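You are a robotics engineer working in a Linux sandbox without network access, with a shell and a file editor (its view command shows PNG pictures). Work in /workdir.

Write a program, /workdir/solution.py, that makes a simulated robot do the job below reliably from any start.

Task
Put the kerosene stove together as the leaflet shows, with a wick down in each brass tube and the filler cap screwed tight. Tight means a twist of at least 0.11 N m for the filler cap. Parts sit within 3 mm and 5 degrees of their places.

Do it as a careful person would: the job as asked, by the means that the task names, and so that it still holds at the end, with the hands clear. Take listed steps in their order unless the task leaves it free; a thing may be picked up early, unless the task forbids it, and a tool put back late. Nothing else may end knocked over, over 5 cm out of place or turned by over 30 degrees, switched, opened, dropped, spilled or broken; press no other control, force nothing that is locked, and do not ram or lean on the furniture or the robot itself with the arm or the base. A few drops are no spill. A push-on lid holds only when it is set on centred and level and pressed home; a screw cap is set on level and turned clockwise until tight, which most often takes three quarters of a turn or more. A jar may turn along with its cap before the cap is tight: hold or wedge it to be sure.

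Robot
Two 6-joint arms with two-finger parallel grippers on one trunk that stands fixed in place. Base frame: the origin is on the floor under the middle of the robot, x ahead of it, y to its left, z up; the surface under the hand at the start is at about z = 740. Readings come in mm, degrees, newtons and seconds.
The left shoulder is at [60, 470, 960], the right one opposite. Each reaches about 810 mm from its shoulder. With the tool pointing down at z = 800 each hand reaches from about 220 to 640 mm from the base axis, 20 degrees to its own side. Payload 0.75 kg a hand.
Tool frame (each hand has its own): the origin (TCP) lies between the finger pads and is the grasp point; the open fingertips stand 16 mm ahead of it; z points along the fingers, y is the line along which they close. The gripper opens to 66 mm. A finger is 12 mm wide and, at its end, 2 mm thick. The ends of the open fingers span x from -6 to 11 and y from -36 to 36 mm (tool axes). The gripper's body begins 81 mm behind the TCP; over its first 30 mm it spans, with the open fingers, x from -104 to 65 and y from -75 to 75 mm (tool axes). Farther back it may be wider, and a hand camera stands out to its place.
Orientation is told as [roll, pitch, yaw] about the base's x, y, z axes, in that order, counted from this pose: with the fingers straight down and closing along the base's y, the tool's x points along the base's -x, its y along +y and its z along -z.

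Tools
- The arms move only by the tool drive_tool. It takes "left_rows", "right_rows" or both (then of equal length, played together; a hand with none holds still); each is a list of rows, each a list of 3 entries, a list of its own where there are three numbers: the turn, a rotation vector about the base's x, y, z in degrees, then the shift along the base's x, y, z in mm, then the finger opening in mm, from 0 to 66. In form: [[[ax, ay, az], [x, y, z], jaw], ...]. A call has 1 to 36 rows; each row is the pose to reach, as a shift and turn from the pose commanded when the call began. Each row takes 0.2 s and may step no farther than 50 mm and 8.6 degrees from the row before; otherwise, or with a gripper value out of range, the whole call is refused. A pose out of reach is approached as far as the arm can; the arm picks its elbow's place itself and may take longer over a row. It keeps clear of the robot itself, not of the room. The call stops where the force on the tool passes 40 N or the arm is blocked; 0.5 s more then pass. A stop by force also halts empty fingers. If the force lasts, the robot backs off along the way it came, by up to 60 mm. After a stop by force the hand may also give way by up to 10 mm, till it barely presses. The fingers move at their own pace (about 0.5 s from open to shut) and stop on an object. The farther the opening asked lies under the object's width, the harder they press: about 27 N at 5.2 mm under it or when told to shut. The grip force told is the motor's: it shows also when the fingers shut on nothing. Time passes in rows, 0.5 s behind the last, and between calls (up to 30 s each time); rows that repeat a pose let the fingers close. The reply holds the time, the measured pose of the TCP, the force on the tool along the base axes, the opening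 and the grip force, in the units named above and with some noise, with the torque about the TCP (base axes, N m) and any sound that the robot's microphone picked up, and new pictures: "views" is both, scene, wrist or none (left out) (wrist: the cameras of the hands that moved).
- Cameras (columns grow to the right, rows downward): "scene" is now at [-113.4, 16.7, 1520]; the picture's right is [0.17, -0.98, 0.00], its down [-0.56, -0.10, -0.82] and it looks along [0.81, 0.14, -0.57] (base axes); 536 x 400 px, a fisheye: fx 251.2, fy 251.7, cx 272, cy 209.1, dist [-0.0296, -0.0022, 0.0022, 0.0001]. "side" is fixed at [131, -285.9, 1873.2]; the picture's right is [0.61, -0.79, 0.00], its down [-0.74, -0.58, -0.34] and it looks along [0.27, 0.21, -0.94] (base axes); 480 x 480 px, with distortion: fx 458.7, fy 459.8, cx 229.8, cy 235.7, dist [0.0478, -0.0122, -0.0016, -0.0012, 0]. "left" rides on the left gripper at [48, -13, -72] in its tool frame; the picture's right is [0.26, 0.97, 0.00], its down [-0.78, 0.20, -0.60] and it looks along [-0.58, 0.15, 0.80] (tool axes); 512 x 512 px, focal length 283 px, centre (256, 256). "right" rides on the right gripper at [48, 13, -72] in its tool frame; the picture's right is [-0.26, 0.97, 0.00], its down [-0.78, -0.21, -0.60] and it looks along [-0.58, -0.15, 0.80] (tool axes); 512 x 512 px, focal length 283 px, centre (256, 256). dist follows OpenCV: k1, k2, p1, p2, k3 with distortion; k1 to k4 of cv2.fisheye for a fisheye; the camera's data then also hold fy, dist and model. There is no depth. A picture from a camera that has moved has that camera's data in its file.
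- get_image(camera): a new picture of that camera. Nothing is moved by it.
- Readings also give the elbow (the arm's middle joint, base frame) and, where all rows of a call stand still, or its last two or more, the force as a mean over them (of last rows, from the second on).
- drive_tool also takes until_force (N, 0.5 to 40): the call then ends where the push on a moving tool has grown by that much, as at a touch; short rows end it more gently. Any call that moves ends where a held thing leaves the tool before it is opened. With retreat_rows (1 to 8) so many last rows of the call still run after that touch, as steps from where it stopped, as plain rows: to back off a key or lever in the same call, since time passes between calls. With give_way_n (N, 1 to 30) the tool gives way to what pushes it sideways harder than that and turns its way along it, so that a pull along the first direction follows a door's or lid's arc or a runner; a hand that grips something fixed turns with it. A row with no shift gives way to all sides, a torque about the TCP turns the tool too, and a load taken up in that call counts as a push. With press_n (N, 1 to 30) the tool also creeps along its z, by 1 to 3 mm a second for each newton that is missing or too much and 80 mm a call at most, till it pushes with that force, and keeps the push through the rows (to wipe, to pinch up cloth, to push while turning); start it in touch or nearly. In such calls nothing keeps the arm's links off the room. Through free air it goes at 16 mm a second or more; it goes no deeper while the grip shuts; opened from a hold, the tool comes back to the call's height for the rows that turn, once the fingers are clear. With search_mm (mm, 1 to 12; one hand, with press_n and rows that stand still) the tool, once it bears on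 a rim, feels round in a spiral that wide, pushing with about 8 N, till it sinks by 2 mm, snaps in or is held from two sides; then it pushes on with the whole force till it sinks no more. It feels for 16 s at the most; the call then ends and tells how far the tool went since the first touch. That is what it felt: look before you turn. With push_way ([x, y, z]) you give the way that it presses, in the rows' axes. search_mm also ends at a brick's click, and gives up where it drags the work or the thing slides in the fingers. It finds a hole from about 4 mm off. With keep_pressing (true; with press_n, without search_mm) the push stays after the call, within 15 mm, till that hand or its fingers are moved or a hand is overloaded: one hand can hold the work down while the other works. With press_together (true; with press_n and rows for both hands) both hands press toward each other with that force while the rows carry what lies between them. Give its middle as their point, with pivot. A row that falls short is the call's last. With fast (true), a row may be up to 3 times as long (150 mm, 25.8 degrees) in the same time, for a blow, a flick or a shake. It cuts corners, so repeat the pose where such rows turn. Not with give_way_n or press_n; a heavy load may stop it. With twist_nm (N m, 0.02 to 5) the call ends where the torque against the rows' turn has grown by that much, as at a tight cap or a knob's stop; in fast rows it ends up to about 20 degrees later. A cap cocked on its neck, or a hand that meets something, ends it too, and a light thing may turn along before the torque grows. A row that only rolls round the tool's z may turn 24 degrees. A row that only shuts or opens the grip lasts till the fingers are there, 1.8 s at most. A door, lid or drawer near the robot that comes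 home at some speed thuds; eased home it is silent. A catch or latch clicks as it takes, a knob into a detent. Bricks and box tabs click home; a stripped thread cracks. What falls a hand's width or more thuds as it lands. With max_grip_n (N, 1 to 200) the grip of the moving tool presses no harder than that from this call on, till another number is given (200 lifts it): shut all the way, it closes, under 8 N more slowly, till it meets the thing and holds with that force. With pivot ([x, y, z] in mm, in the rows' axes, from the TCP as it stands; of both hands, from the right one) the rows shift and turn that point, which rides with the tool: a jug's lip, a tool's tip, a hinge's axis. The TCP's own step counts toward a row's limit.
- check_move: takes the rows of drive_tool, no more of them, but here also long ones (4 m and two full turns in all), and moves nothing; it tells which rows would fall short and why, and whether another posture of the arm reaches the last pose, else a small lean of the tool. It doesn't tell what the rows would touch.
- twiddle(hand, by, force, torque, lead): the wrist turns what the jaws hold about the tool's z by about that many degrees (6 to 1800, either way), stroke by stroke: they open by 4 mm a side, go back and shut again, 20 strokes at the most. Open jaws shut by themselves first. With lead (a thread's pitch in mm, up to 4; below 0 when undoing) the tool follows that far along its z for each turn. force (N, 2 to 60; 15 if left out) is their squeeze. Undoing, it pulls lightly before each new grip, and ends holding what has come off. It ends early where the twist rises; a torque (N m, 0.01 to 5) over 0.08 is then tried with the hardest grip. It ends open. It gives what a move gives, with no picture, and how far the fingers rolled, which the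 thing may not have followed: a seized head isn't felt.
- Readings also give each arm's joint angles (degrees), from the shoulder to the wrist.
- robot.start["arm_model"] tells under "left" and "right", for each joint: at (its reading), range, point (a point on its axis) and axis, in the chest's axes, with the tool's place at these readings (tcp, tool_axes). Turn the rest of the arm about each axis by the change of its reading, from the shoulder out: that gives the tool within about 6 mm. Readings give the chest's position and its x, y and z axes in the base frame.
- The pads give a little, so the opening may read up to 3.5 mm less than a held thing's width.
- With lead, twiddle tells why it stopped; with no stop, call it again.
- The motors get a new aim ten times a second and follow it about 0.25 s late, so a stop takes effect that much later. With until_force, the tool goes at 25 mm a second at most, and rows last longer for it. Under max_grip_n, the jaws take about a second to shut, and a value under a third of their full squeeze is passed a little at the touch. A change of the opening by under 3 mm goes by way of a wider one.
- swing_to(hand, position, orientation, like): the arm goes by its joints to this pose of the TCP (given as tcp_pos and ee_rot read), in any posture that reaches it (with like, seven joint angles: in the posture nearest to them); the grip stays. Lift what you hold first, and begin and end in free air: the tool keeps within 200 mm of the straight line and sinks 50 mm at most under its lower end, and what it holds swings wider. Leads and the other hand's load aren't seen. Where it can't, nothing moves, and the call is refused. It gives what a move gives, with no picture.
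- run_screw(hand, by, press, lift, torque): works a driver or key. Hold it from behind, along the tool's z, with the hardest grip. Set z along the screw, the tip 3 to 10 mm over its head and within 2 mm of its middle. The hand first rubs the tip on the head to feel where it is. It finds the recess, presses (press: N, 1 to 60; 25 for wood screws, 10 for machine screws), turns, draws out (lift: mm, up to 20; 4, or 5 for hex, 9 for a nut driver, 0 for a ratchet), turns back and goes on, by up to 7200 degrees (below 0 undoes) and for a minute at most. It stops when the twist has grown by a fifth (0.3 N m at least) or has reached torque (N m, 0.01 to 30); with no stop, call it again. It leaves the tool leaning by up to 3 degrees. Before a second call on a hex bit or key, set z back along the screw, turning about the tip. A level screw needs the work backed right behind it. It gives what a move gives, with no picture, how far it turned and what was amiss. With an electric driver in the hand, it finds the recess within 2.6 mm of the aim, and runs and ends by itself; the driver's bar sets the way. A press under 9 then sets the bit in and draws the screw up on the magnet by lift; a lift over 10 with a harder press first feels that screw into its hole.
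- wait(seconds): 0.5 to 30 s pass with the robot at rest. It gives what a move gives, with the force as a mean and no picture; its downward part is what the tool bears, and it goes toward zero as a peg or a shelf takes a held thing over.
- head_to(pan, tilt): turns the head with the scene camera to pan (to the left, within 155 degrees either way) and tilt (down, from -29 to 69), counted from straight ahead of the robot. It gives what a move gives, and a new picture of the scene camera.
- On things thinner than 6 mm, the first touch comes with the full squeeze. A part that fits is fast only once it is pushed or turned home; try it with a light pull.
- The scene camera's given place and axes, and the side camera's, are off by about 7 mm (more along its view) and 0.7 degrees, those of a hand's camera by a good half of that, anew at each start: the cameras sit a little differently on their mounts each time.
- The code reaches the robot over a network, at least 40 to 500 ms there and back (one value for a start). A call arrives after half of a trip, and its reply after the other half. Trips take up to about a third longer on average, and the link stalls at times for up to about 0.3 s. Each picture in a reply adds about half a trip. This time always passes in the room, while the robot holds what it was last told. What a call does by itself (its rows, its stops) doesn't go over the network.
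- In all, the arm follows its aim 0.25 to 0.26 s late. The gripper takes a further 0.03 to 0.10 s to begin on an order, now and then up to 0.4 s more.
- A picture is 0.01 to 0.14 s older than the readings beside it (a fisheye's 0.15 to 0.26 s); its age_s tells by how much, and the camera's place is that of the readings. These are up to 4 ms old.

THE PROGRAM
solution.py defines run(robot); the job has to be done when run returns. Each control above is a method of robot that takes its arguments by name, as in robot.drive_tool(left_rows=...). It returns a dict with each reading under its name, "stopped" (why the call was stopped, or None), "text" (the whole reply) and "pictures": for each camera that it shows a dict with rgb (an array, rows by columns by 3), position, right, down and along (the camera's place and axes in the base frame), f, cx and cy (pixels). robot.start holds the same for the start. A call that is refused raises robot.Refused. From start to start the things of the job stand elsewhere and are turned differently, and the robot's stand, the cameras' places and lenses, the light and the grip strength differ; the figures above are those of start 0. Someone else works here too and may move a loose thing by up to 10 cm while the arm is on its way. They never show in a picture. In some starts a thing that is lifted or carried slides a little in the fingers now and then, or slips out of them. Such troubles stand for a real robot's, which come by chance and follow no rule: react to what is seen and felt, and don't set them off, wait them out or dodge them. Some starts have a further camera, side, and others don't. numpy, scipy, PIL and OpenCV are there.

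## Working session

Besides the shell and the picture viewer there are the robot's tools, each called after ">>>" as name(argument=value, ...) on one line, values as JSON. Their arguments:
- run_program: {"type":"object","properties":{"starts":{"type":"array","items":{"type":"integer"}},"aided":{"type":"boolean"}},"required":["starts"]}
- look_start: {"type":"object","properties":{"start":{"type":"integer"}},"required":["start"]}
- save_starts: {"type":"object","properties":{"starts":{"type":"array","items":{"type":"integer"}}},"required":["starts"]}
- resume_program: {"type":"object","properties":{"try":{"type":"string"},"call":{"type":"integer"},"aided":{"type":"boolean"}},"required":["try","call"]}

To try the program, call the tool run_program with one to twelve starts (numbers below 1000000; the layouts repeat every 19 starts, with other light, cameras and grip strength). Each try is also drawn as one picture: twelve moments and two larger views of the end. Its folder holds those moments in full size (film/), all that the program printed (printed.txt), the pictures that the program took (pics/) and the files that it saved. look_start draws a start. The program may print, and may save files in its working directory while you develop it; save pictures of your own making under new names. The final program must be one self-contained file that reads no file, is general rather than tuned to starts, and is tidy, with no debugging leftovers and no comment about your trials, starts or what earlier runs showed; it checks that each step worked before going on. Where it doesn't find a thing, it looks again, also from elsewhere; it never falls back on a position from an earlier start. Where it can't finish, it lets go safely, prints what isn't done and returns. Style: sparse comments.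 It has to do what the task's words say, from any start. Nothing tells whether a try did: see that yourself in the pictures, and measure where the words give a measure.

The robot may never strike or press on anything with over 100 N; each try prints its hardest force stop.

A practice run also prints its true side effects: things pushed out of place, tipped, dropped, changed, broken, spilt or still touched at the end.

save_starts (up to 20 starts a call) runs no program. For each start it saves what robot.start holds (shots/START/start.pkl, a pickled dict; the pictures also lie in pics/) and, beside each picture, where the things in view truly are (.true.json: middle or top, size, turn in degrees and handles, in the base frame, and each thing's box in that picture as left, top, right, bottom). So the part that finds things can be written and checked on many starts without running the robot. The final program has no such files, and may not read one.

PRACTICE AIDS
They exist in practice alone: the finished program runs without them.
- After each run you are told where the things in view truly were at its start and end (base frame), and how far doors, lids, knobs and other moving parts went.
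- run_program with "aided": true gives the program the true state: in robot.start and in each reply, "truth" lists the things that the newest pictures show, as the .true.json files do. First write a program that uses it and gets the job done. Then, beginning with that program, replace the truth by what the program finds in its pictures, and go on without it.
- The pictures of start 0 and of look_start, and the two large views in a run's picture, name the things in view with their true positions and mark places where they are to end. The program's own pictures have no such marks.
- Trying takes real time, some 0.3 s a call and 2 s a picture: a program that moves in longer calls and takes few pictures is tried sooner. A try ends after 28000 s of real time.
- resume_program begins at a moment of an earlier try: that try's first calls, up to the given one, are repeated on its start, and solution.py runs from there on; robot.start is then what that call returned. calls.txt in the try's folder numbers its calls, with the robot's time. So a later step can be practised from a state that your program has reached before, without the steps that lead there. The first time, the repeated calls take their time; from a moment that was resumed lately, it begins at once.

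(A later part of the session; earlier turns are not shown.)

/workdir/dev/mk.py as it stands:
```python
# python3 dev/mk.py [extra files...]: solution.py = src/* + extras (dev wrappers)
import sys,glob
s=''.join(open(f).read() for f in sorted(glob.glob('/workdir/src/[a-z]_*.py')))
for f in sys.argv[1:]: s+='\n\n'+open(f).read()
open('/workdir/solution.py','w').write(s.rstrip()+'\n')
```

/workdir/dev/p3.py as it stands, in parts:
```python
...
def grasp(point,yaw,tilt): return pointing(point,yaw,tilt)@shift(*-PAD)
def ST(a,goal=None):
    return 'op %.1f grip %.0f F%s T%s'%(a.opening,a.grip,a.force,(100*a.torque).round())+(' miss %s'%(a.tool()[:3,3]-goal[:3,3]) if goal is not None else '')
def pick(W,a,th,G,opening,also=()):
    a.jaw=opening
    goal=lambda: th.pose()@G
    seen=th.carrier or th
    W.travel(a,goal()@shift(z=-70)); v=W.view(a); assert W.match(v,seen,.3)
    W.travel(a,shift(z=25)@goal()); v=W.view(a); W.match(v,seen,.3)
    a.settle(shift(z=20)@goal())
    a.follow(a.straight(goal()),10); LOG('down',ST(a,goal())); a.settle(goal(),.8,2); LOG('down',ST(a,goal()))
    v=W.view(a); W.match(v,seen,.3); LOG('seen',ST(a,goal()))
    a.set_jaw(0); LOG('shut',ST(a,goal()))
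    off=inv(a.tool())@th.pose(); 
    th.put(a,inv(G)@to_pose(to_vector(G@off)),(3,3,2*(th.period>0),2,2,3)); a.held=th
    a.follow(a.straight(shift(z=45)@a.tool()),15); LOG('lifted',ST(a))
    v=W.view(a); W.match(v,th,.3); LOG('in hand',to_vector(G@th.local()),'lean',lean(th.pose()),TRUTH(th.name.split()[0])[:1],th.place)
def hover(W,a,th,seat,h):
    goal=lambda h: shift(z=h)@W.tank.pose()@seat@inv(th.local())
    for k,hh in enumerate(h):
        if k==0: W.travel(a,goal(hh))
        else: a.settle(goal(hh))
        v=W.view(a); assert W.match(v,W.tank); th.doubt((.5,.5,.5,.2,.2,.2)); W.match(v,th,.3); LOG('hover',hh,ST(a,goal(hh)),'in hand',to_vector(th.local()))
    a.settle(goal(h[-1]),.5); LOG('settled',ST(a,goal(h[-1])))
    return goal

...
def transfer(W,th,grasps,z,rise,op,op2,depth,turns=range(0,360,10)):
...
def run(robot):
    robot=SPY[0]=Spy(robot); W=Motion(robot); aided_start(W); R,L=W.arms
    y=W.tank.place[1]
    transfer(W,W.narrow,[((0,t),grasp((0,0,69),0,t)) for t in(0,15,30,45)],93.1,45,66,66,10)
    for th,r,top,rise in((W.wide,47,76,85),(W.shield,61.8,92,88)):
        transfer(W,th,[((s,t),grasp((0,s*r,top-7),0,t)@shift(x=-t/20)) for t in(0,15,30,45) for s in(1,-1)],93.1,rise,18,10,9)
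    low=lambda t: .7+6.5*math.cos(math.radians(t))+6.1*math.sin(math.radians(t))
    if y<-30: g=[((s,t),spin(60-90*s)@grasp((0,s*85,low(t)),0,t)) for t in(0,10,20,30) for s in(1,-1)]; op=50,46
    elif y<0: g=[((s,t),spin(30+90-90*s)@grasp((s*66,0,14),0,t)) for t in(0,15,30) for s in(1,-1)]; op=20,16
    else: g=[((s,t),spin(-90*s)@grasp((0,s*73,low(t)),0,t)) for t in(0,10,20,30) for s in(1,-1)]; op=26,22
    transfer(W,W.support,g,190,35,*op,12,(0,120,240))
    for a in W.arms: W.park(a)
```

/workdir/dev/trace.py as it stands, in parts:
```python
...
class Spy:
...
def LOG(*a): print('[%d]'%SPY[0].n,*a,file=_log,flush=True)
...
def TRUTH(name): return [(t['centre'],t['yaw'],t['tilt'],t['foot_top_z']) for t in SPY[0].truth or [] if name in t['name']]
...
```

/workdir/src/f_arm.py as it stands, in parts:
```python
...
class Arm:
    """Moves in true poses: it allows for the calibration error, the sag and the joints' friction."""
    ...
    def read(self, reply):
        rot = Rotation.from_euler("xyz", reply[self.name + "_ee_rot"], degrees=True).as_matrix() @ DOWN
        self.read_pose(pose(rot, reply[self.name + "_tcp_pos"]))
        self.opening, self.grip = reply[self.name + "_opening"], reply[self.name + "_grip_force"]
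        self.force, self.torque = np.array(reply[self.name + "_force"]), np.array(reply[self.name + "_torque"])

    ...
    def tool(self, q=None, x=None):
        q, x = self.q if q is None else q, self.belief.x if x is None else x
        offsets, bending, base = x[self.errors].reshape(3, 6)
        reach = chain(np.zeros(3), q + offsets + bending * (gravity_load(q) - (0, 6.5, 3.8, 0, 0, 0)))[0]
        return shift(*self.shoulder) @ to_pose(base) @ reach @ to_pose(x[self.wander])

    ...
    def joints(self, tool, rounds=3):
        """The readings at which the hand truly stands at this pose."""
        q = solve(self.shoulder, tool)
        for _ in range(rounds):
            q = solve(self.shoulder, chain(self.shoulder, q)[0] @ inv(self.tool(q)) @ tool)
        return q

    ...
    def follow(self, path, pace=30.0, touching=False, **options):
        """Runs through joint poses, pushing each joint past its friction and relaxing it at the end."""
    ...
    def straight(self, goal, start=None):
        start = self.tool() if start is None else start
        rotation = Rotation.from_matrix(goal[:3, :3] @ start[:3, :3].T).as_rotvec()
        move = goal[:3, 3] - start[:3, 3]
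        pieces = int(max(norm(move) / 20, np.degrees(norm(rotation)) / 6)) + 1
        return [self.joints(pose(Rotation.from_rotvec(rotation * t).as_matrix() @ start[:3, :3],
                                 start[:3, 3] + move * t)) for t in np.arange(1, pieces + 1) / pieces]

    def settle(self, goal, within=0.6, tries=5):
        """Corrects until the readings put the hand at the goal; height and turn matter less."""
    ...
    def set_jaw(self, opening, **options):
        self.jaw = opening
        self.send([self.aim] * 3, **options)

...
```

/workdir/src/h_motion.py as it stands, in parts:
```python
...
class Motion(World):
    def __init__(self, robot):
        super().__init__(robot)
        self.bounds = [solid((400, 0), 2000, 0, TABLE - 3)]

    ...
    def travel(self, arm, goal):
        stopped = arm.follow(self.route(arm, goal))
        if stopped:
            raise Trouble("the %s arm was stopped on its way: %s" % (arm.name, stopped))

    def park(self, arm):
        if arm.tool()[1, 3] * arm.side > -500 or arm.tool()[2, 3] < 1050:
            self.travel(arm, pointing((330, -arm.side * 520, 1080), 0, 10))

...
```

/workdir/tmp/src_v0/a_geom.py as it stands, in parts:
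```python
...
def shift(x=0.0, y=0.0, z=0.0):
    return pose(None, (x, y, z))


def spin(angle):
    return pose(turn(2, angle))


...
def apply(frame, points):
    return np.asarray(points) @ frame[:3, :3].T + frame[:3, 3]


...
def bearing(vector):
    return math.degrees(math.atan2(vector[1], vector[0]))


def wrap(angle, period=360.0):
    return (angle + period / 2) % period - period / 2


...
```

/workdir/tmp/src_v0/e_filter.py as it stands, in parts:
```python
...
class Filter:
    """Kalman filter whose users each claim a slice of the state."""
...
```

View /workdir/runs/014_start11/film.png

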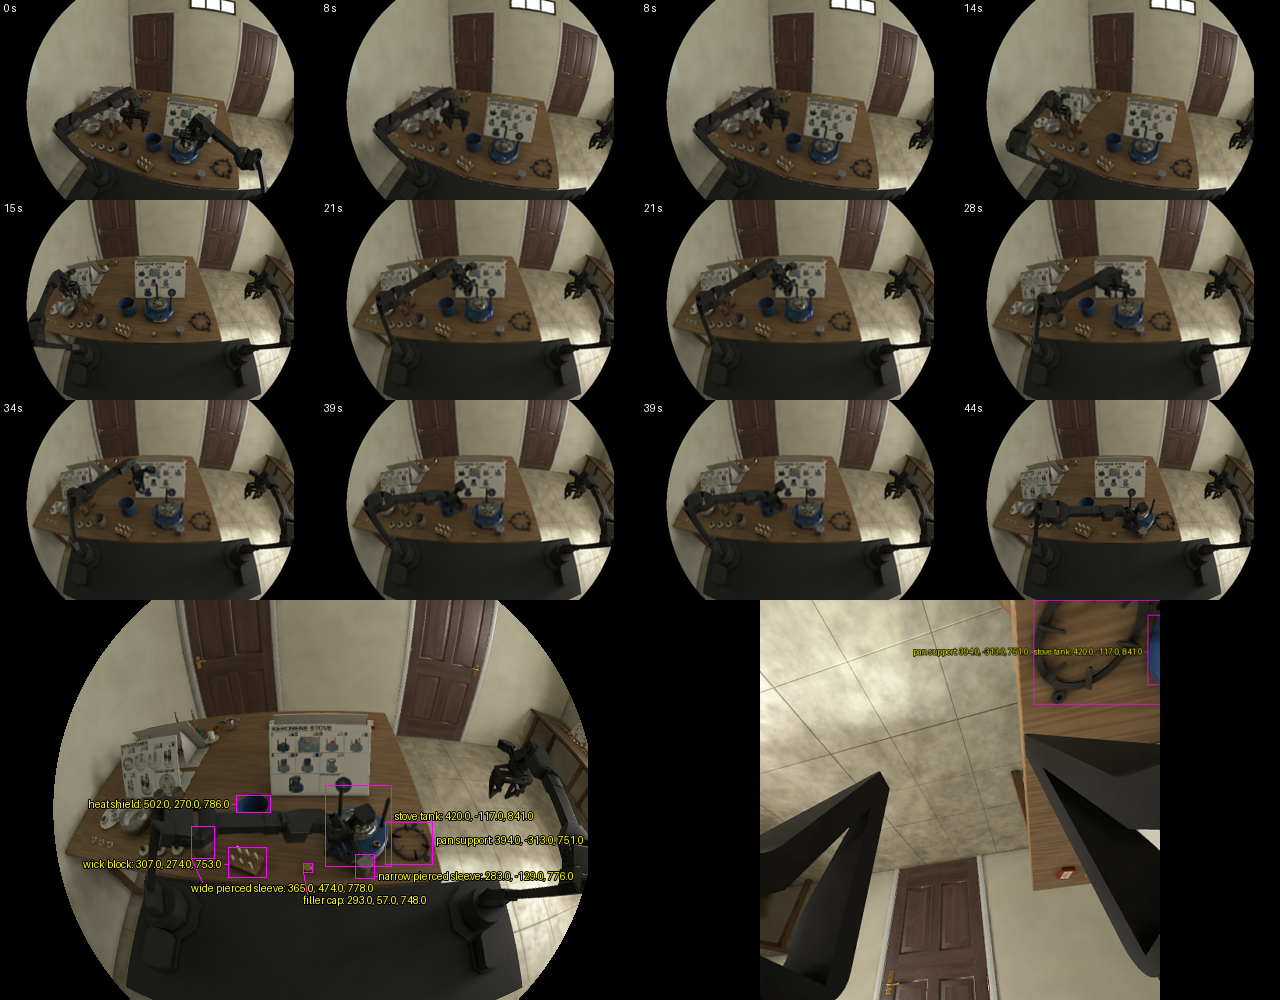

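```bash
cd /workdir; sed -i 's/TABLE - 3)/TABLE - 6)/' src/h_motion.py; python3 - <<'EOF'
s=open('dev/p3.py').read()
a=s.index("    transfer(W,W.narrow"); b=s.index("    low=lambda")
s=s[:a]+s[b:]
s=s.replace("if y<-30:","if y<-70 or y>-30:").replace("elif y<0:","elif y<-999:")
s=s.replace("W.travel(a,goal(hh))","W.travel(a,goal(hh+25)); a.settle(goal(hh))")
open('dev/p3.py','w').write(s)
EOF
python3 dev/mk.py dev/trace.py dev/p3.py
```

```text
(no output)
```

>>> run_program(starts=[8,14,5], aided=true)

```text
start 8: the program ran to its end; ended at 110 s after 49 calls; force stops 0; side effects: none; picture: runs/015_start8/film.png
truly, at the start (base frame, mm): stove tank middle [481.0, -24.0, 841.0], turned -89.0 degrees; stove wick middle [322.0, 229.0, 774.0], turned -97.0 degrees; stove wick middle [317.0, 194.0, 774.0], turned -97.0 degrees; stove wick middle [313.0, 158.0, 774.0], turned -97.0 degrees; stove wick middle [361.0, 225.0, 774.0], turned -97.0 degrees; stove wick middle [357.0, 189.0, 774.0], turned -97.0 degrees; stove wick middle [353.0, 153.0, 774.0], turned -97.0 degrees; narrow pierced sleeve middle [286.0, -147.0, 776.0], turned 13.0 degrees; wide pierced sleeve middle [532.0, 337.0, 778.0], turned 98.0 degrees; heat shield middle [560.0, 175.0, 786.0], turned -90.0 degrees; pan support middle [485.0, -292.0, 751.0], turned 173.0 degrees; filler cap middle [272.0, -48.0, 748.0], turned 25.0 degrees; wick block middle [337.0, 191.0, 753.0], turned -97.0 degrees; tube cap middle [344.0, 536.0, 755.0], turned -90.0 degrees; steaming tube middle [455.0, 610.0, 802.0], turned -90.0 degrees
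truly, at the end (base frame, mm): stove tank middle [481.0, -24.0, 841.0], turned -89.0 degrees; stove wick middle [322.0, 229.0, 774.0], turned -97.0 degrees; stove wick middle [317.0, 194.0, 774.0], turned -97.0 degrees; stove wick middle [313.0, 158.0, 774.0], turned -97.0 degrees; stove wick middle [361.0, 225.0, 774.0], turned -97.0 degrees; stove wick middle [357.0, 189.0, 774.0], turned -97.0 degrees; stove wick middle [353.0, 153.0, 774.0], turned -97.0 degrees; narrow pierced sleeve middle [286.0, -147.0, 776.0], turned 13.0 degrees; wide pierced sleeve middle [532.0, 337.0, 778.0], turned 98.0 degrees; heat shield middle [560.0, 175.0, 786.0], turned -90.0 degrees; pan support middle [475.0, -36.0, 941.0], turned 151.0 degrees; filler cap middle [272.0, -48.0, 748.0], turned 25.0 degrees; steaming tube middle [455.0, 610.0, 802.0], turned -90.0 degrees; tube cap middle [344.0, 536.0, 755.0], turned -90.0 degrees; tube cap middle [332.0, 628.0, 755.0], turned -90.0 degrees; steaming tube middle [560.0, 580.0, 802.0], turned -90.0 degrees

start 14: the program crashed; ended at 73 s after 28 calls; force stops 0; side effects: none; picture: runs/015_start14/film.png
truly, at the start (base frame, mm): stove tank middle [451.0, -37.0, 841.0], turned -88.0 degrees; stove wick middle [303.0, 197.0, 774.0], turned -63.0 degrees; stove wick middle [320.0, 164.0, 774.0], turned -63.0 degrees; stove wick middle [336.0, 132.0, 774.0], turned -63.0 degrees; stove wick middle [339.0, 215.0, 774.0], turned -63.0 degrees; stove wick middle [355.0, 183.0, 774.0], turned -63.0 degrees; stove wick middle [372.0, 151.0, 774.0], turned -63.0 degrees; narrow pierced sleeve middle [283.0, -12.0, 776.0], turned 17.0 degrees; wide pierced sleeve middle [518.0, 328.0, 778.0], turned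 -12.0 degrees; heat shield middle [499.0, 187.0, 786.0], turned -88.0 degrees; pan support middle [479.0, -300.0, 751.0], turned 55.0 degrees; filler cap middle [284.0, 67.0, 748.0], turned 110.0 degrees; wick block middle [337.0, 174.0, 753.0], turned -63.0 degrees; tube cap middle [344.0, 536.0, 755.0], turned -90.0 degrees; leaflet middle [739.0, -30.0, 873.0], turned -90.0 degrees
truly, at the end (base frame, mm): stove tank middle [451.0, -37.0, 841.0], turned -88.0 degrees; stove wick middle [303.0, 197.0, 774.0], turned -63.0 degrees; stove wick middle [320.0, 164.0, 774.0], turned -63.0 degrees; stove wick middle [336.0, 132.0, 774.0], turned -63.0 degrees; stove wick middle [339.0, 215.0, 774.0], turned -63.0 degrees; stove wick middle [355.0, 183.0, 774.0], turned -63.0 degrees; stove wick middle [372.0, 151.0, 774.0], turned -63.0 degrees; narrow pierced sleeve middle [283.0, -12.0, 776.0], turned 17.0 degrees; wide pierced sleeve middle [518.0, 328.0, 778.0], turned -12.0 degrees; heat shield middle [499.0, 187.0, 786.0], turned -88.0 degrees; pan support middle [477.0, -303.0, 751.0], turned 57.0 degrees; filler cap middle [284.0, 67.0, 748.0], turned 110.0 degrees; leaflet middle [739.0, -30.0, 873.0], turned -90.0 degrees; steaming tube middle [455.0, 610.0, 802.0], turned -90.0 degrees; tube cap middle [344.0, 536.0, 755.0], turned -90.0 degrees; tube cap middle [332.0, 628.0, 755.0], turned -90.0 degrees
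Traceback (most recent call last):
  File "solution.py", line 1042, in run
    transfer(W,W.support,g,190,35,*op,12,(0,120,240))
    ~~~~~~~~^^^^^^^^^^^^^^^^^^^^^^^^^^^^^^^^^^^^^^^^^
  File "solution.py", line 1028, in transfer
    goal=hover(W,a,th,seat,(rise,depth+8))
  File "solution.py", line 991, in hover
    if k==0: W.travel(a,goal(hh+25)); a.settle(goal(hh))
             ~~~~~~~~^^^^^^^^^^^^^^^
  File "solution.py", line 890, in travel
    raise Trouble("the %s arm was stopped on its way: %s" % (arm.name, stopped))
<run_path>.Trouble: the right arm was stopped on its way: stopped in row 4 (right hand): the held thing left the tool; the commanded pose is now the measured one

start 5: the program ran to its end; ended at 110 s after 47 calls; force stops 0; side effects: none; picture: runs/015_start5/film.png
truly, at the start (base frame, mm): stove tank middle [463.0, -77.0, 841.0], turned -91.0 degrees; stove wick middle [295.0, 216.0, 774.0], turned -75.0 degrees; stove wick middle [304.0, 181.0, 774.0], turned -75.0 degrees; stove wick middle [314.0, 146.0, 774.0], turned -75.0 degrees; stove wick middle [334.0, 226.0, 774.0], turned -75.0 degrees; stove wick middle [343.0, 191.0, 774.0], turned -75.0 degrees; stove wick middle [352.0, 156.0, 774.0], turned -75.0 degrees; narrow pierced sleeve middle [290.0, -87.0, 776.0], turned 165.0 degrees; wide pierced sleeve middle [519.0, 331.0, 778.0], turned 11.0 degrees; heat shield middle [553.0, 129.0, 786.0], turned -94.0 degrees; pan support middle [487.0, -348.0, 751.0], turned 166.0 degrees; filler cap middle [303.0, 83.0, 748.0], turned -156.0 degrees; wick block middle [324.0, 186.0, 753.0], turned -75.0 degrees; tube cap middle [344.0, 486.0, 755.0], turned -90.0 degrees; steaming tube middle [455.0, 560.0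, 802.0], turned -90.0 degrees; leaflet middle [739.0, -80.0, 873.0], turned -90.0 degrees
truly, at the end (base frame, mm): stove tank middle [450.0, -97.0, 841.0], turned -92.0 degrees; stove wick middle [295.0, 216.0, 774.0], turned -75.0 degrees; stove wick middle [304.0, 181.0, 774.0], turned -75.0 degrees; stove wick middle [314.0, 146.0, 774.0], turned -75.0 degrees; stove wick middle [334.0, 226.0, 774.0], turned -75.0 degrees; stove wick middle [343.0, 191.0, 774.0], turned -75.0 degrees; stove wick middle [352.0, 156.0, 774.0], turned -75.0 degrees; narrow pierced sleeve middle [290.0, -87.0, 776.0], turned 165.0 degrees; wide pierced sleeve middle [519.0, 331.0, 778.0], turned 11.0 degrees; heat shield middle [553.0, 129.0, 786.0], turned -94.0 degrees; pan support middle [485.0, -339.0, 751.0], turned 167.0 degrees; filler cap middle [303.0, 83.0, 748.0], turned -156.0 degrees; steaming tube middle [455.0, 560.0, 802.0], turned -90.0 degrees; tube cap middle [344.0, 486.0, 755.0], turned -90.0 degrees; tube cap middle [332.0, 578.0, 755.0], turned -90.0 degrees; tube cap middle [320.0, 670.0, 755.0], turned -90.0 degrees
```

```bash
cd /workdir; for s in 8 14 5; do echo == $s; sed -n '/^\[1[4-9]\]/,$p' runs/015_start$s/log.txt | cut -c1-190 | sed 's/np.float64//g'; grep PLAN runs/015_start$s/log.txt | cut -c1-90; done; ls runs/015_start8/*.jpg | tr '\n' ' '
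```

```text
== 8
[15]   see pan support ok 0.53/1 n72 [ 0.   0.  -0.1  1.7  2.2  0.3]
[17]   see pan support ok 0.48/2 n60 [-0.  -0.  -0.   0.5 -0.4 -0.7]
[23] down op 50.1 grip 0 F[-2.9 -1.6  0.9] T[-3.  3.  2.] miss [-0.6 -0.8  0.1]
[25] down op 50.0 grip 0 F[-1.2 -0.3  1.3] T[ 7. -2. -3.] miss [-1.  -0.1 -0.4]
[26]   see pan support ok 0.44/1 n60 [ 0.  -0.   0.  -0.2 -0.3 -0.2]
[26] seen op 50.0 grip 0 F[-1.2 -0.3  1.3] T[ 7. -2. -3.] miss [-1.1  0.2 -0.2]
[27] shut op 35.1 grip 33 F[-2.  -0.4  1.2] T[40. -6.  8.] miss [-1.2 -0.4 -0.2]
[28] lifted op 35.1 grip 33 F[ 0.7 -0.1 -5.7] T[-29.   2.  -4.]
[29]   see pan support ok 0.59/1 n45 [ 1.  -0.2  0.4  0.6  0.1 -1.9]
[29] in hand [ 1.1  0.2  0.5 -0.6  0.1 -1.5] lean 1.5896967741717678 [([481.0, -293.0, 787.0], 173.0, 2, [772.0, 802.0])] [ 481.1 -281.5  777.3]
[34]   see tank ok 0.50/1 n306 [ 0.2  0.   0.1 -0.2  0.5 -0.3]
[34]   see pan support ok 0.61/0 n45 [ 0.3 -0.2 -0.  -0.1  0.1 -0.6]
[34] hover 35 op 35.1 grip 33 F[ 4.7  6.1 -1.7] T[-28.  16.  -3.] miss [ 0.3 -0.2 -1.4] in hand [171.8 -47.  -14.5   4.6  85.2  17.2]
[36]   see tank ok 0.53/1 n288 [ 0.  -0.   0.   0.1 -0.2 -0.2]
[36]   see pan support ok 0.58/0 n45 [ 0.3 -0.1 -0.1 -0.1  0.1 -0.5]
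[36] hover 20 op 35.1 grip 33 F[ 3.2  3.6 -2.8] T[-27.  20.   4.] miss [ 0.5  0.3 -0. ] in hand [172.1 -47.  -14.7   4.6  85.1  17.8]
[41] settled op 35.1 grip 32 F[-2.6 -1.9 -4.3] T[-20.  13.   1.] miss [-0.7 -1.5 -2.8]
[42] in 9 op 35.1 grip 32 F[ 0.2  1.6 -2.4] T[-24.  16.   6.] miss [-0.7  0.4  9. ]
[43] in -2 op 35.1 grip 33 F[-1.9 -2.4 -1.4] T[11.  1. 10.] miss [-0.3  0.3  0.6]
[44]   see pan support ok 0.63/0 n43 [-0.  -0.3  0.1  0.1 -0.1 -0.3]
[44] rel [-0.2 -0.1 -0.1  0.2 -0.8  0.7] [([475.0, -35.0, 941.0], 151.0, 0, [930.0, 953.0])]
[48]   see tank ok 0.54/1 n636 [ 0.  -0.1 -0.2  0.   0.3 -0.3]
[48]   see pan support ok 0.65/0 n174 [-0.4  0.  -0.2 -0.6 -0.2 -0.3]
[48] SEATED [-0.4  0.1 -0.2 -0.5 -0.2 -0.3] [([475.0, -36.0, 941.0], 151.0, 0, [930.0, 952.0])] [([481.0, -24.0, 841.0], -89.0, 0, [740.0, 942.0])]
[5] PLAN pan support (np.float64(0.8360100421775783), 'right', (-1, 10), (0.39600390388778
== 14
[15]   see pan support ok 0.58/0 n109 [ 0.1  0.   0.1 -1.7  1.3  0. ]
[17]   see pan support ok 0.59/0 n72 [ 0.   0.   0.  -0.3  0.1  0.1]
[23] down op 25.8 grip 0 F[-1.5 -1.2  0.4] T[ 1. -4.  2.] miss [-0.4  0.3 -0.4]
[23] down op 25.8 grip 0 F[-1.5 -1.2  0.4] T[ 1. -4.  2.] miss [-0.4  0.3 -0.4]
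[24]   see pan support ok 0.55/1 n66 [-0.   0.   0.  -0.2  0.3 -0.3]
[24] seen op 25.8 grip 0 F[-1.5 -1.2  0.4] T[ 1. -4.  2.] miss [-0.4 -0.1 -0.1]
[25] shut op 9.6 grip 24 F[0.5 0.6 1.6] T[-2. 11.  7.] miss [ 0.1  0.1 -0.2]
[26] lifted op 9.9 grip 24 F[ 0.6 -0.5 -4.4] T[14.  0. -1.]
[27]   see pan support ok 0.64/1 n24 [-1.8  1.2  0.1 -0.6  0.8 -1.6]
[27] in hand [-2.   1.2  0.1 -0.6  0.7 -1.5] lean 1.9386059856484763 [([478.0, -301.0, 775.0], 55.0, 13, [737.0, 813.0])] [ 482.5 -308.7  778.7]
[28]   stopped: stopped in row 4 (right hand): the held thing left the tool; the commanded pose is now the measured one
[5] PLAN pan support (np.float64(0.6259858275287611), 'right', (1, 10), (0.408077286000716
== 5
[15]   see pan support ok 0.53/1 n61 [ 0.   0.   0.   4.1 -0.2  0.7]
[17]   see pan support ok 0.52/1 n65 [ 0.  -0.1 -0.   0.4 -0.2 -0.5]
[20] down op 50.0 grip 0 F[-2.8  0.   0.9] T[ 5. -3.  4.] miss [ 1.   0.6 -1. ]
[21] down op 50.0 grip 0 F[ 2.4  0.  -1.9] T[ 1. -3. -1.] miss [-0.1 -0.2 -0.4]
[22]   see pan support ok 0.48/1 n63 [ 0.  -0.1  0.  -0.2 -0.3 -0.3]
[22] seen op 50.0 grip 0 F[ 2.4  0.  -1.9] T[ 1. -3. -1.] miss [ 0.1 -0.8 -0.4]
[23] shut op 35.4 grip 28 F[ 2.3 -0.4 -0.1] T[15. -7. -9.] miss [-0.5 -0.3 -0. ]
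[24]   stopped: stopped in row 6 (right hand): the held thing left the tool; the commanded pose is now the measured one
[24] lifted op 0.0 grip 22 F[-1.6 -0.4  1. ] T[-1.  5.  2.]
[25]   see pan support NO 0.28/37 n41 [-10.2   4.2  -0.9  -1.1  -8.4  -6.8]
[25] in hand [-0.   0.  -0.1 -0.7 -0.1  0.1] lean 0.45151818797731086 [([485.0, -339.0, 751.0], 167.0, 0, [740.0, 762.0])] [ 490.7 -334.5  773.1]
[32]   see tank ok 0.75/1 n346 [ 0.2  0.   0.1  0.4  0.2 -0.6]
[32]   see pan support ok 0.43/8 n17 [-0.7 -3.   4.1  0.1  3.5  1.3]
[32] hover 35 op 0.0 grip 21 F[-1.  -0.4 -0.9] T[-6. -2. -6.] miss [ 6.6 -8.4  3.3] in hand [-172.    52.5    4.8    1.3   82.4   12.9]
[36]   see tank ok 0.77/1 n313 [ 0.  -0.   0.1  0.1 -0.3 -0.2]
[36]   see pan support ok 0.37/0 n16 [ 0.1 -0.3  0.2  0.1 -0.1  0.1]
[36] hover 20 op 0.0 grip 22 F[3.3 3.3 0.7] T[-2. 10.  5.] miss [ 1.1 -0.4  0.9] in hand [-171.8   52.8    5.2    1.4   82.4   12.8]
[39] settled op 0.0 grip 22 F[1.9 2.  1.6] T[-4.  7. -2.] miss [ 0.4 -0.3  0.1]
[40] in 9 op 0.0 grip 21 F[-0.3 -1.1  0.2] T[ 4. -6. -3.] miss [-0.5 -0.7  6.6]
[41] in -2 op 0.0 grip 21 F[1.8 2.  2.3] T[-4.  1.  3.] miss [ 1.7  1.4 -2.1]
[42]   see pan support ok 0.32/4 n16 [-0.1 -2.2  0.8 -1.2  0.4  0.7]
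[42] rel [-0.2 -2.4  0.8 -3.  -0.7 -2. ] [([485.0, -339.0, 751.0], 167.0, 0, [740.0, 762.0])]
[46]   see tank NO 0.13/5 n626 [ 0.3 -0.3 -0.1  2.   2.8 -1.8]
[46]   see pan support NO 0.18/15 n171 [ 2.1  5.  -0.3 -3.2  2.1 -1.5]
[46] SEATED [0. 0. 0. 0. 0. 0.] [([485.0, -339.0, 751.0], 167.0, 0, [740.0, 762.0])] [([450.0, -97.0, 841.0], -92.0, 0, [740.0, 942.0])]
[5] PLAN pan support (0.5095951885462816, 'right', (-1, 0), (0.3910850850907028, 120, 4.70
runs/015_start8/v0007.jpg runs/015_start8/v0009.jpg runs/015_start8/v0011.jpg runs/015_start8/v0013.jpg runs/015_start8/v0015.jpg runs/015_start8/v0017.jpg runs/015_start8/v0026.jpg runs/015_start8/v0029.jpg runs/015_start8/v0034.jpg runs/015_start8/v0036.jpg runs/015_start8/v0044.jpg runs/015_start8/v0048.jpg 
```

```bash
cd /workdir; python3 - <<'EOF'
s=open('dev/p3.py').read()
a=s.index("    if y<-70"); b=s.index("    for a in W.arms: W.park(a)\n",a)
s=s[:a]+'''    g=[((s,t,f),spin(f-90*s)@grasp((0,s*60,low(t)+2),0,t)@shift(x=-t/12)) for t in((0,) if y<-70 else (12,) if y<-30 else (25,)) for s in(1,-1) for f in(30,90)]; op=52,46
    transfer(W,W.support,g,190,35,*op,12,(0,120,240))
'''+s[b:]
s=s.replace("a.follow(a.straight(shift(z=45)@a.tool()),15); LOG('lifted',ST(a))","assert not a.follow(a.straight(shift(z=45)@a.tool()),15); LOG('lifted',ST(a))")
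open('dev/p3.py','w').write(s)
EOF
python3 dev/mk.py dev/trace.py dev/p3.py
```

```text
(no output)
```

>>> run_program(starts=[8,14,5], aided=true)

```text
start 8: the program ran to its end; ended at 101 s after 43 calls; force stops 0; side effects: none; picture: runs/016_start8/film.png
truly, at the start (base frame, mm): stove tank middle [481.0, -24.0, 841.0], turned -89.0 degrees; stove wick middle [322.0, 229.0, 774.0], turned -97.0 degrees; stove wick middle [317.0, 194.0, 774.0], turned -97.0 degrees; stove wick middle [313.0, 158.0, 774.0], turned -97.0 degrees; stove wick middle [361.0, 225.0, 774.0], turned -97.0 degrees; stove wick middle [357.0, 189.0, 774.0], turned -97.0 degrees; stove wick middle [353.0, 153.0, 774.0], turned -97.0 degrees; narrow pierced sleeve middle [286.0, -147.0, 776.0], turned 13.0 degrees; wide pierced sleeve middle [532.0, 337.0, 778.0], turned 98.0 degrees; heat shield middle [560.0, 175.0, 786.0], turned -90.0 degrees; pan support middle [485.0, -292.0, 751.0], turned 173.0 degrees; filler cap middle [272.0, -48.0, 748.0], turned 25.0 degrees; wick block middle [337.0, 191.0, 753.0], turned -97.0 degrees; tube cap middle [344.0, 536.0, 755.0], turned -90.0 degrees; steaming tube middle [455.0, 610.0, 802.0], turned -90.0 degrees
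truly, at the end (base frame, mm): stove tank middle [481.0, -24.0, 841.0], turned -89.0 degrees; stove wick middle [322.0, 229.0, 774.0], turned -97.0 degrees; stove wick middle [317.0, 194.0, 774.0], turned -97.0 degrees; stove wick middle [313.0, 158.0, 774.0], turned -97.0 degrees; stove wick middle [361.0, 225.0, 774.0], turned -97.0 degrees; stove wick middle [357.0, 189.0, 774.0], turned -97.0 degrees; stove wick middle [353.0, 153.0, 774.0], turned -97.0 degrees; narrow pierced sleeve middle [286.0, -147.0, 776.0], turned 13.0 degrees; wide pierced sleeve middle [532.0, 337.0, 778.0], turned 98.0 degrees; heat shield middle [560.0, 175.0, 786.0], turned -90.0 degrees; pan support middle [475.0, -35.0, 941.0], turned 151.0 degrees; filler cap middle [272.0, -48.0, 748.0], turned 25.0 degrees; steaming tube middle [455.0, 610.0, 802.0], turned -90.0 degrees; tube cap middle [344.0, 536.0, 755.0], turned -90.0 degrees; tube cap middle [332.0, 628.0, 755.0], turned -90.0 degrees; steaming tube middle [560.0, 580.0, 802.0], turned -90.0 degrees

start 14: the program ran to its end; ended at 119 s after 47 calls; force stops 0; side effects: none; picture: runs/016_start14/film.png
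truly, at the start (base frame, mm): stove tank middle [451.0, -37.0, 841.0], turned -88.0 degrees; stove wick middle [303.0, 197.0, 774.0], turned -63.0 degrees; stove wick middle [320.0, 164.0, 774.0], turned -63.0 degrees; stove wick middle [336.0, 132.0, 774.0], turned -63.0 degrees; stove wick middle [339.0, 215.0, 774.0], turned -63.0 degrees; stove wick middle [355.0, 183.0, 774.0], turned -63.0 degrees; stove wick middle [372.0, 151.0, 774.0], turned -63.0 degrees; narrow pierced sleeve middle [283.0, -12.0, 776.0], turned 17.0 degrees; wide pierced sleeve middle [518.0, 328.0, 778.0], turned -12.0 degrees; heat shield middle [499.0, 187.0, 786.0], turned -88.0 degrees; pan support middle [479.0, -300.0, 751.0], turned 55.0 degrees; filler cap middle [284.0, 67.0, 748.0], turned 110.0 degrees; wick block middle [337.0, 174.0, 753.0], turned -63.0 degrees; tube cap middle [344.0, 536.0, 755.0], turned -90.0 degrees; leaflet middle [739.0, -30.0, 873.0], turned -90.0 degrees
truly, at the end (base frame, mm): stove tank middle [451.0, -37.0, 841.0], turned -88.0 degrees; stove wick middle [303.0, 197.0, 774.0], turned -63.0 degrees; stove wick middle [320.0, 164.0, 774.0], turned -63.0 degrees; stove wick middle [336.0, 132.0, 774.0], turned -63.0 degrees; stove wick middle [339.0, 215.0, 774.0], turned -63.0 degrees; stove wick middle [355.0, 183.0, 774.0], turned -63.0 degrees; stove wick middle [372.0, 151.0, 774.0], turned -63.0 degrees; narrow pierced sleeve middle [283.0, -12.0, 776.0], turned 17.0 degrees; wide pierced sleeve middle [518.0, 328.0, 778.0], turned -12.0 degrees; heat shield middle [499.0, 187.0, 786.0], turned -88.0 degrees; pan support middle [445.0, -25.0, 941.0], turned 32.0 degrees; filler cap middle [284.0, 67.0, 748.0], turned 110.0 degrees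; steaming tube middle [455.0, 610.0, 802.0], turned -90.0 degrees; tube cap middle [344.0, 536.0, 755.0], turned -90.0 degrees; tube cap middle [332.0, 628.0, 755.0], turned -90.0 degrees; steaming tube middle [560.0, 580.0, 802.0], turned -90.0 degrees

start 5: the program ran to its end; ended at 114 s after 49 calls; force stops 0; side effects: none; picture: runs/016_start5/film.png
truly, at the start (base frame, mm): stove tank middle [463.0, -77.0, 841.0], turned -91.0 degrees; stove wick middle [295.0, 216.0, 774.0], turned -75.0 degrees; stove wick middle [304.0, 181.0, 774.0], turned -75.0 degrees; stove wick middle [314.0, 146.0, 774.0], turned -75.0 degrees; stove wick middle [334.0, 226.0, 774.0], turned -75.0 degrees; stove wick middle [343.0, 191.0, 774.0], turned -75.0 degrees; stove wick middle [352.0, 156.0, 774.0], turned -75.0 degrees; narrow pierced sleeve middle [290.0, -87.0, 776.0], turned 165.0 degrees; wide pierced sleeve middle [519.0, 331.0, 778.0], turned 11.0 degrees; heat shield middle [553.0, 129.0, 786.0], turned -94.0 degrees; pan support middle [487.0, -348.0, 751.0], turned 166.0 degrees; filler cap middle [303.0, 83.0, 748.0], turned -156.0 degrees; wick block middle [324.0, 186.0, 753.0], turned -75.0 degrees; tube cap middle [344.0, 486.0, 755.0], turned -90.0 degrees; steaming tube middle [455.0, 560.0, 802.0], turned -90.0 degrees; leaflet middle [739.0, -80.0, 873.0], turned -90.0 degrees
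truly, at the end (base frame, mm): stove tank middle [463.0, -77.0, 841.0], turned -91.0 degrees; stove wick middle [295.0, 216.0, 774.0], turned -75.0 degrees; stove wick middle [304.0, 181.0, 774.0], turned -75.0 degrees; stove wick middle [314.0, 146.0, 774.0], turned -75.0 degrees; stove wick middle [334.0, 226.0, 774.0], turned -75.0 degrees; stove wick middle [343.0, 191.0, 774.0], turned -75.0 degrees; stove wick middle [352.0, 156.0, 774.0], turned -75.0 degrees; narrow pierced sleeve middle [290.0, -87.0, 776.0], turned 165.0 degrees; wide pierced sleeve middle [519.0, 331.0, 778.0], turned 11.0 degrees; heat shield middle [553.0, 129.0, 786.0], turned -94.0 degrees; pan support middle [476.0, -78.0, 941.0], turned -91.0 degrees; filler cap middle [303.0, 83.0, 748.0], turned -156.0 degrees; steaming tube middle [455.0, 560.0, 802.0], turned -90.0 degrees; tube cap middle [344.0, 486.0, 755.0], turned -90.0 degrees; tube cap middle [332.0, 578.0, 755.0], turned -90.0 degrees; tube cap middle [320.0, 670.0, 755.0], turned -90.0 degrees
```

```bash
cd /workdir; for s in 8 14 5; do echo == $s; sed -n '/shut/,$p' runs/016_start$s/log.txt | grep -v 'see tank ok' | cut -c1-190 | sed 's/np.float64//g'; grep PLAN runs/016_start$s/log.txt | cut -c1-90; done
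cat > dev/p4.py <<'EOF'
def run(robot):
    robot=SPY[0]=Spy(robot); bel=Filter(); a=Arm(robot,'right',bel); a.jaw=0
    a.set_jaw(0); T0=a.tool(); c=apply(T0,(3.5,0,7))
    for tw in(.15,.2,.25,.3,.36,.45,.6,.8):
        a.set_jaw(40); a.follow(a.straight(T0),10); a.set_jaw(0); t0=a.torque.copy(); y0=bearing(a.tool()[:3,1])
        st=a.follow([a.joints(shift(*c)@spin(-t)@shift(*-c)@T0) for t in range(2,31,2)],40,True,twist_nm=tw)
        t1=a.torque.copy(); y1=bearing(a.tool()[:3,1]); robot.wait(seconds=.5); a.read(robot.last); robot.get_image(camera='right')
        LOG(tw,str(st)[:50],'turn %.1f'%wrap(y1-y0),(100*t0).round(),(100*t1).round(),(100*a.torque).round(),a.grip,TRUTH('filler'),TRUTH('tank'))
EOF
python3 dev/mk.py dev/trace.py dev/p4.py
```

```text
== 8
[23] shut op 35.4 grip 33 F[-0.9  0.1  1.1] T[-10.  26.  -3.] miss [-1.1  0.1 -0.8]
[24] lifted op 35.6 grip 33 F[ 1.9  1.1 -5.7] T[ 3. 19.  4.]
[25]   see pan support ok 0.62/0 n64 [-0.2 -0.8  0.3  0.1  0.2 -0.1]
[25] in hand [-0.3 -0.6  0.5  0.2 -0.9  0.9] lean 0.3206189365774881 [([483.0, -293.0, 793.0], 173.0, 0, [782.0, 805.0])] [ 483.1 -280.8  781.4]
[32]   see pan support ok 0.55/0 n65 [-0.  -0.2  0.1  0.1 -0.   0.1]
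[32] hover 35 op 35.6 grip 33 F[-0.8 -0.8 -4.2] T[12. 19.  6.] miss [0.9 1.5 2.1] in hand [  -0.9 -155.8   -0.4    9.7  -60.9   16.4]
[34]   see pan support ok 0.55/0 n65 [-0.1 -0.1  0.1  0.  -0.   0.1]
[34] hover 20 op 35.6 grip 32 F[ 0.1  0.1 -2.3] T[ 4. 18.  4.] miss [-0.1  0.9 -0.9] in hand [  -1.  -155.9   -0.5    9.6  -60.9   16.4]
[35] settled op 35.6 grip 32 F[ 4.3  5.7 -3.5] T[12. 23.  2.] miss [ 0.3 -0.1 -1.1]
[36] in 9 op 35.3 grip 33 F[-1.1 -1.4 -3. ] T[13. 16.  0.] miss [ 0.2 -0.5  8.9]
[37] in -2 op 35.4 grip 32 F[-0.7 -2.7 -1.2] T[17. 11. -6.] miss [ 0.8 -0.  -0.5]
[38]   see pan support ok 0.51/1 n63 [-0.5 -0.6  0.2  0.3 -0.   0.7]
[38] rel [-0.7 -0.6  0.2  1.  -0.5 -0.1] [([475.0, -35.0, 942.0], 151.0, 1, [928.0, 956.0])]
[42]   see pan support ok 0.62/1 n172 [ 0.  -0.4 -0.   0.7 -0.3 -0.1]
[42] SEATED [-0.  -0.4 -0.   0.6 -0.3 -0.1] [([475.0, -35.0, 941.0], 151.0, 0, [930.0, 952.0])] [([481.0, -24.0, 841.0], -89.0, 0, [740.0, 942.0])]
[5] PLAN pan support (np.float64(0.6691279955755378), 'right', (1, 25, 90), (0.19184686393
== 14
[26] shut op 35.6 grip 24 F[-2.7  0.4  2. ] T[-26. -15.   1.] miss [-0.6 -0.3 -0.3]
[27] lifted op 35.6 grip 24 F[ 2.   0.7 -5.4] T[-24.  -6.   5.]
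[28]   see pan support ok 0.64/0 n60 [ 0.1  0.3 -0.  -0.4 -0.3 -0.3]
[28] in hand [ 0.   0.6 -0.4 -1.4 -0.4  0.1] lean 0.3748439959324768 [([480.0, -301.0, 793.0], 55.0, 0, [781.0, 805.0])] [ 486.3 -310.2  781.8]
[35]   see pan support ok 0.58/0 n60 [-0.   0.1 -0.1 -0.1 -0.   0. ]
[35] hover 35 op 35.6 grip 24 F[ 0.9  1.7 -5.5] T[-23.  -4.   2.] miss [ 0.7 -0.6 -0.1] in hand [-179.1   -0.6   17.9    5.2   60.4   17.2]
[39]   see pan support ok 0.59/0 n60 [ 0.  -0.1 -0.1 -0.1 -0.  -0.1]
[39] hover 20 op 35.7 grip 24 F[-1.6 -2.5 -3.7] T[-17.  -6.  -5.] miss [ 0.4 -0.1  0.8] in hand [-179.    -0.8   18.     5.    60.4   17.3]
[39] settled op 35.7 grip 24 F[-1.6 -2.5 -3.7] T[-17.  -6.  -5.] miss [ 0.4 -0.1  0.8]
[40] in 9 op 35.7 grip 24 F[ 0.8  1.9 -2.5] T[-25.   6.   0.] miss [0.5 0.1 9.2]
[41] in -2 op 35.7 grip 24 F[2.  2.5 4.8] T[-33.  16.   2.] miss [ 0.9  0.5 -0.4]
[42]   see pan support ok 0.57/1 n57 [ 0.9  0.1  0.2  0.4 -0.3 -0.7]
[42] rel [ 0.8  0.2  0.1 -0.3 -0.7 -1.2] [([445.0, -25.0, 941.0], 32.0, 0, [930.0, 952.0])]
[46]   see pan support ok 0.65/1 n173 [-0.2  0.  -0.1 -0.8 -0.4 -0.4]
[46] SEATED [-0.3  0.  -0.1 -0.7 -0.3 -0.4] [([445.0, -25.0, 941.0], 32.0, 0, [930.0, 952.0])] [([451.0, -37.0, 841.0], -88.0, 0, [740.0, 942.0])]
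[5] PLAN pan support (np.float64(0.47823229866435063), 'right', (-1, 12, 90), (0.195155970
== 5
[27] shut op 35.7 grip 28 F[ 1.4  1.6 -0.1] T[27. 10.  1.] miss [-0.1  0.3  0.4]
[28] lifted op 35.7 grip 28 F[ 1.6  0.9 -5.7] T[15.  7. -4.]
[29]   see pan support ok 0.66/0 n73 [-0.7 -0.1  0.2  0.1 -0.9 -0.1]
[29] in hand [-0.7 -0.1  0.  -0.3 -0.8 -0.5] lean 0.3922386142038576 [([485.0, -349.0, 790.0], 166.0, 1, [778.0, 803.0])] [ 488.1 -334.5  778.7]
[37]   see pan support ok 0.66/1 n71 [0.1 0.2 0.1 0.  0.1 0.4]
[37] hover 35 op 35.7 grip 28 F[-4.1 -4.3 -3.7] T[-8. 20.  4.] miss [-0.4  0.7 -1.1] in hand [ 90.  155.7   1.    2.9 -60.6  16.4]
[41]   see pan support ok 0.65/0 n71 [0.  0.1 0.  0.  0.  0.1]
[41] hover 20 op 35.7 grip 28 F[ 4.1  4.5 -2.3] T[-10.  18.   3.] miss [ 0.3 -0.1 -1.2] in hand [ 90.1 155.8   1.    2.9 -60.6  16.3]
[41] settled op 35.7 grip 28 F[ 4.1  4.5 -2.3] T[-10.  18.   3.] miss [ 0.3 -0.1 -1.2]
[42] in 9 op 35.7 grip 28 F[-0.6 -1.  -3.9] T[-8.  7. -4.] miss [ 0.5 -0.6  9.9]
[43] in -2 op 35.7 grip 28 F[-1.1 -3.  -3.5] T[-6. 14.  4.] miss [0.8 0.1 0.3]
[44]   see pan support ok 0.65/0 n70 [-0.1  0.2  0.1  0.  -0.1  0.2]
[44] rel [-0.2  0.3 -0.  -1.1  0.2  0.4] [([476.0, -78.0, 941.0], -91.0, 0, [930.0, 953.0])]
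[48]   see pan support ok 0.63/0 n173 [-0.5  0.1  0.  -0.3 -0.  -0.3]
[48] SEATED [-0.5  0.1  0.  -0.2 -0.  -0.3] [([476.0, -78.0, 941.0], -91.0, 0, [930.0, 952.0])] [([463.0, -77.0, 841.0], -91.0, 0, [740.0, 942.0])]
[5] PLAN pan support (np.float64(0.2802603087313018), 'right', (1, 0, 30), (0.203887258303
```

>>> resume_program(try="013_start5", call=124, aided=true)

```text
start 5: the program ran to its end; ended at 398 s after 49 calls; force stops 0; side effects: stove cap is still touched; picture: runs/017_start5/film.png
truly, at the start (base frame, mm): stove tank middle [463.0, -77.0, 841.0], turned -91.0 degrees; stove wick middle [295.0, 216.0, 774.0], turned -75.0 degrees; stove wick middle [304.0, 181.0, 774.0], turned -75.0 degrees; stove wick middle [314.0, 146.0, 774.0], turned -75.0 degrees; stove wick middle [334.0, 226.0, 774.0], turned -75.0 degrees; stove wick middle [343.0, 191.0, 774.0], turned -75.0 degrees; stove wick middle [352.0, 156.0, 774.0], turned -75.0 degrees; narrow pierced sleeve middle [290.0, -87.0, 776.0], turned 165.0 degrees; wide pierced sleeve middle [519.0, 331.0, 778.0], turned 11.0 degrees; heat shield middle [553.0, 129.0, 786.0], turned -94.0 degrees; pan support middle [487.0, -348.0, 751.0], turned 166.0 degrees; filler cap middle [303.0, 83.0, 748.0], turned -156.0 degrees; wick block middle [324.0, 186.0, 753.0], turned -75.0 degrees; tube cap middle [344.0, 486.0, 755.0], turned -90.0 degrees; steaming tube middle [455.0, 560.0, 802.0], turned -90.0 degrees; leaflet middle [739.0, -80.0, 873.0], turned -90.0 degrees
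truly, at the end (base frame, mm): stove tank middle [461.0, -79.0, 841.0], turned -90.0 degrees; stove wick middle [295.0, 216.0, 774.0], turned -75.0 degrees; stove wick middle [304.0, 181.0, 774.0], turned -75.0 degrees; stove wick middle [314.0, 146.0, 774.0], turned -75.0 degrees; stove wick middle [334.0, 226.0, 774.0], turned -75.0 degrees; stove wick middle [343.0, 191.0, 774.0], turned -75.0 degrees; stove wick middle [352.0, 156.0, 774.0], turned -75.0 degrees; narrow pierced sleeve middle [290.0, -87.0, 776.0], turned 165.0 degrees; wide pierced sleeve middle [519.0, 331.0, 778.0], turned 11.0 degrees; heat shield middle [553.0, 129.0, 786.0], turned -94.0 degrees; pan support middle [487.0, -348.0, 751.0], turned 166.0 degrees; filler cap middle [369.0, -78.0, 807.0], turned 161.0 degrees; wick block middle [324.0, 186.0, 753.0], turned -75.0 degrees; steaming tube middle [455.0, 560.0, 802.0], turned -90.0 degrees; tube cap middle [344.0, 486.0, 755.0], turned -90.0 degrees; tube cap middle [332.0, 578.0, 755.0], turned -90.0 degrees
```

```bash
cd /workdir; cat runs/017_start5/log.txt | grep -v stopped: | cut -c1-260
```

```text
[7] 0.15 stopped in row 3 (right hand): the torque grew by  turn -3.8 [-19.  -6.  -7.] [9. 3. 4.] [ 3.  5. -3.] 27.7 [([369.0, -78.0, 807.0], 168.0, 0, [799.0, 815.0])] [([461.0, -79.0, 841.0], -90.0, 0, [740.0, 942.0])]
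[13] 0.2 stopped in row 4 (right hand): the torque grew by  turn -4.2 [ -6.   8. -10.] [  5.   3. -15.] [ 0.  8. -9.] 28.5 [([369.0, -78.0, 807.0], 163.0, 0, [799.0, 815.0])] [([461.0, -79.0, 841.0], -90.0, 0, [740.0, 942.0])]
[19] 0.25 stopped in row 4 (right hand): the torque grew by  turn -3.3 [-3.  9. -1.] [ 1. -1. -4.] [ 7.  0. -6.] 27.5 [([369.0, -78.0, 807.0], 161.0, 0, [799.0, 815.0])] [([461.0, -79.0, 841.0], -90.0, 0, [740.0, 942.0])]
[25] 0.3 None turn -29.5 [-2. -7. -6.] [13. -9. 13.] [ 13. -10.  16.] 27.9 [([369.0, -78.0, 807.0], 161.0, 0, [799.0, 815.0])] [([461.0, -79.0, 841.0], -90.0, 0, [740.0, 942.0])]
[31] 0.36 None turn -29.5 [1. 8. 1.] [-7. -4. 19.] [-7. -2. 20.] 27.9 [([369.0, -78.0, 807.0], 161.0, 0, [799.0, 815.0])] [([461.0, -79.0, 841.0], -90.0, 0, [740.0, 942.0])]
[37] 0.45 None turn -28.9 [-3. 11. -8.] [ 8. -8. 20.] [ 9. -9. 20.] 27.9 [([369.0, -78.0, 807.0], 161.0, 0, [799.0, 815.0])] [([461.0, -79.0, 841.0], -90.0, 0, [740.0, 942.0])]
[43] 0.6 None turn -29.8 [  7. -11.  -3.] [-2.  8. 14.] [-2.  8. 16.] 28.5 [([369.0, -78.0, 807.0], 161.0, 0, [799.0, 815.0])] [([461.0, -79.0, 841.0], -90.0, 0, [740.0, 942.0])]
[49] 0.8 None turn -29.4 [-3.  6. -9.] [ 9.  2. 12.] [10.  1. 16.] 28.0 [([369.0, -78.0, 807.0], 161.0, 0, [799.0, 815.0])] [([461.0, -79.0, 841.0], -90.0, 0, [740.0, 942.0])]
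```

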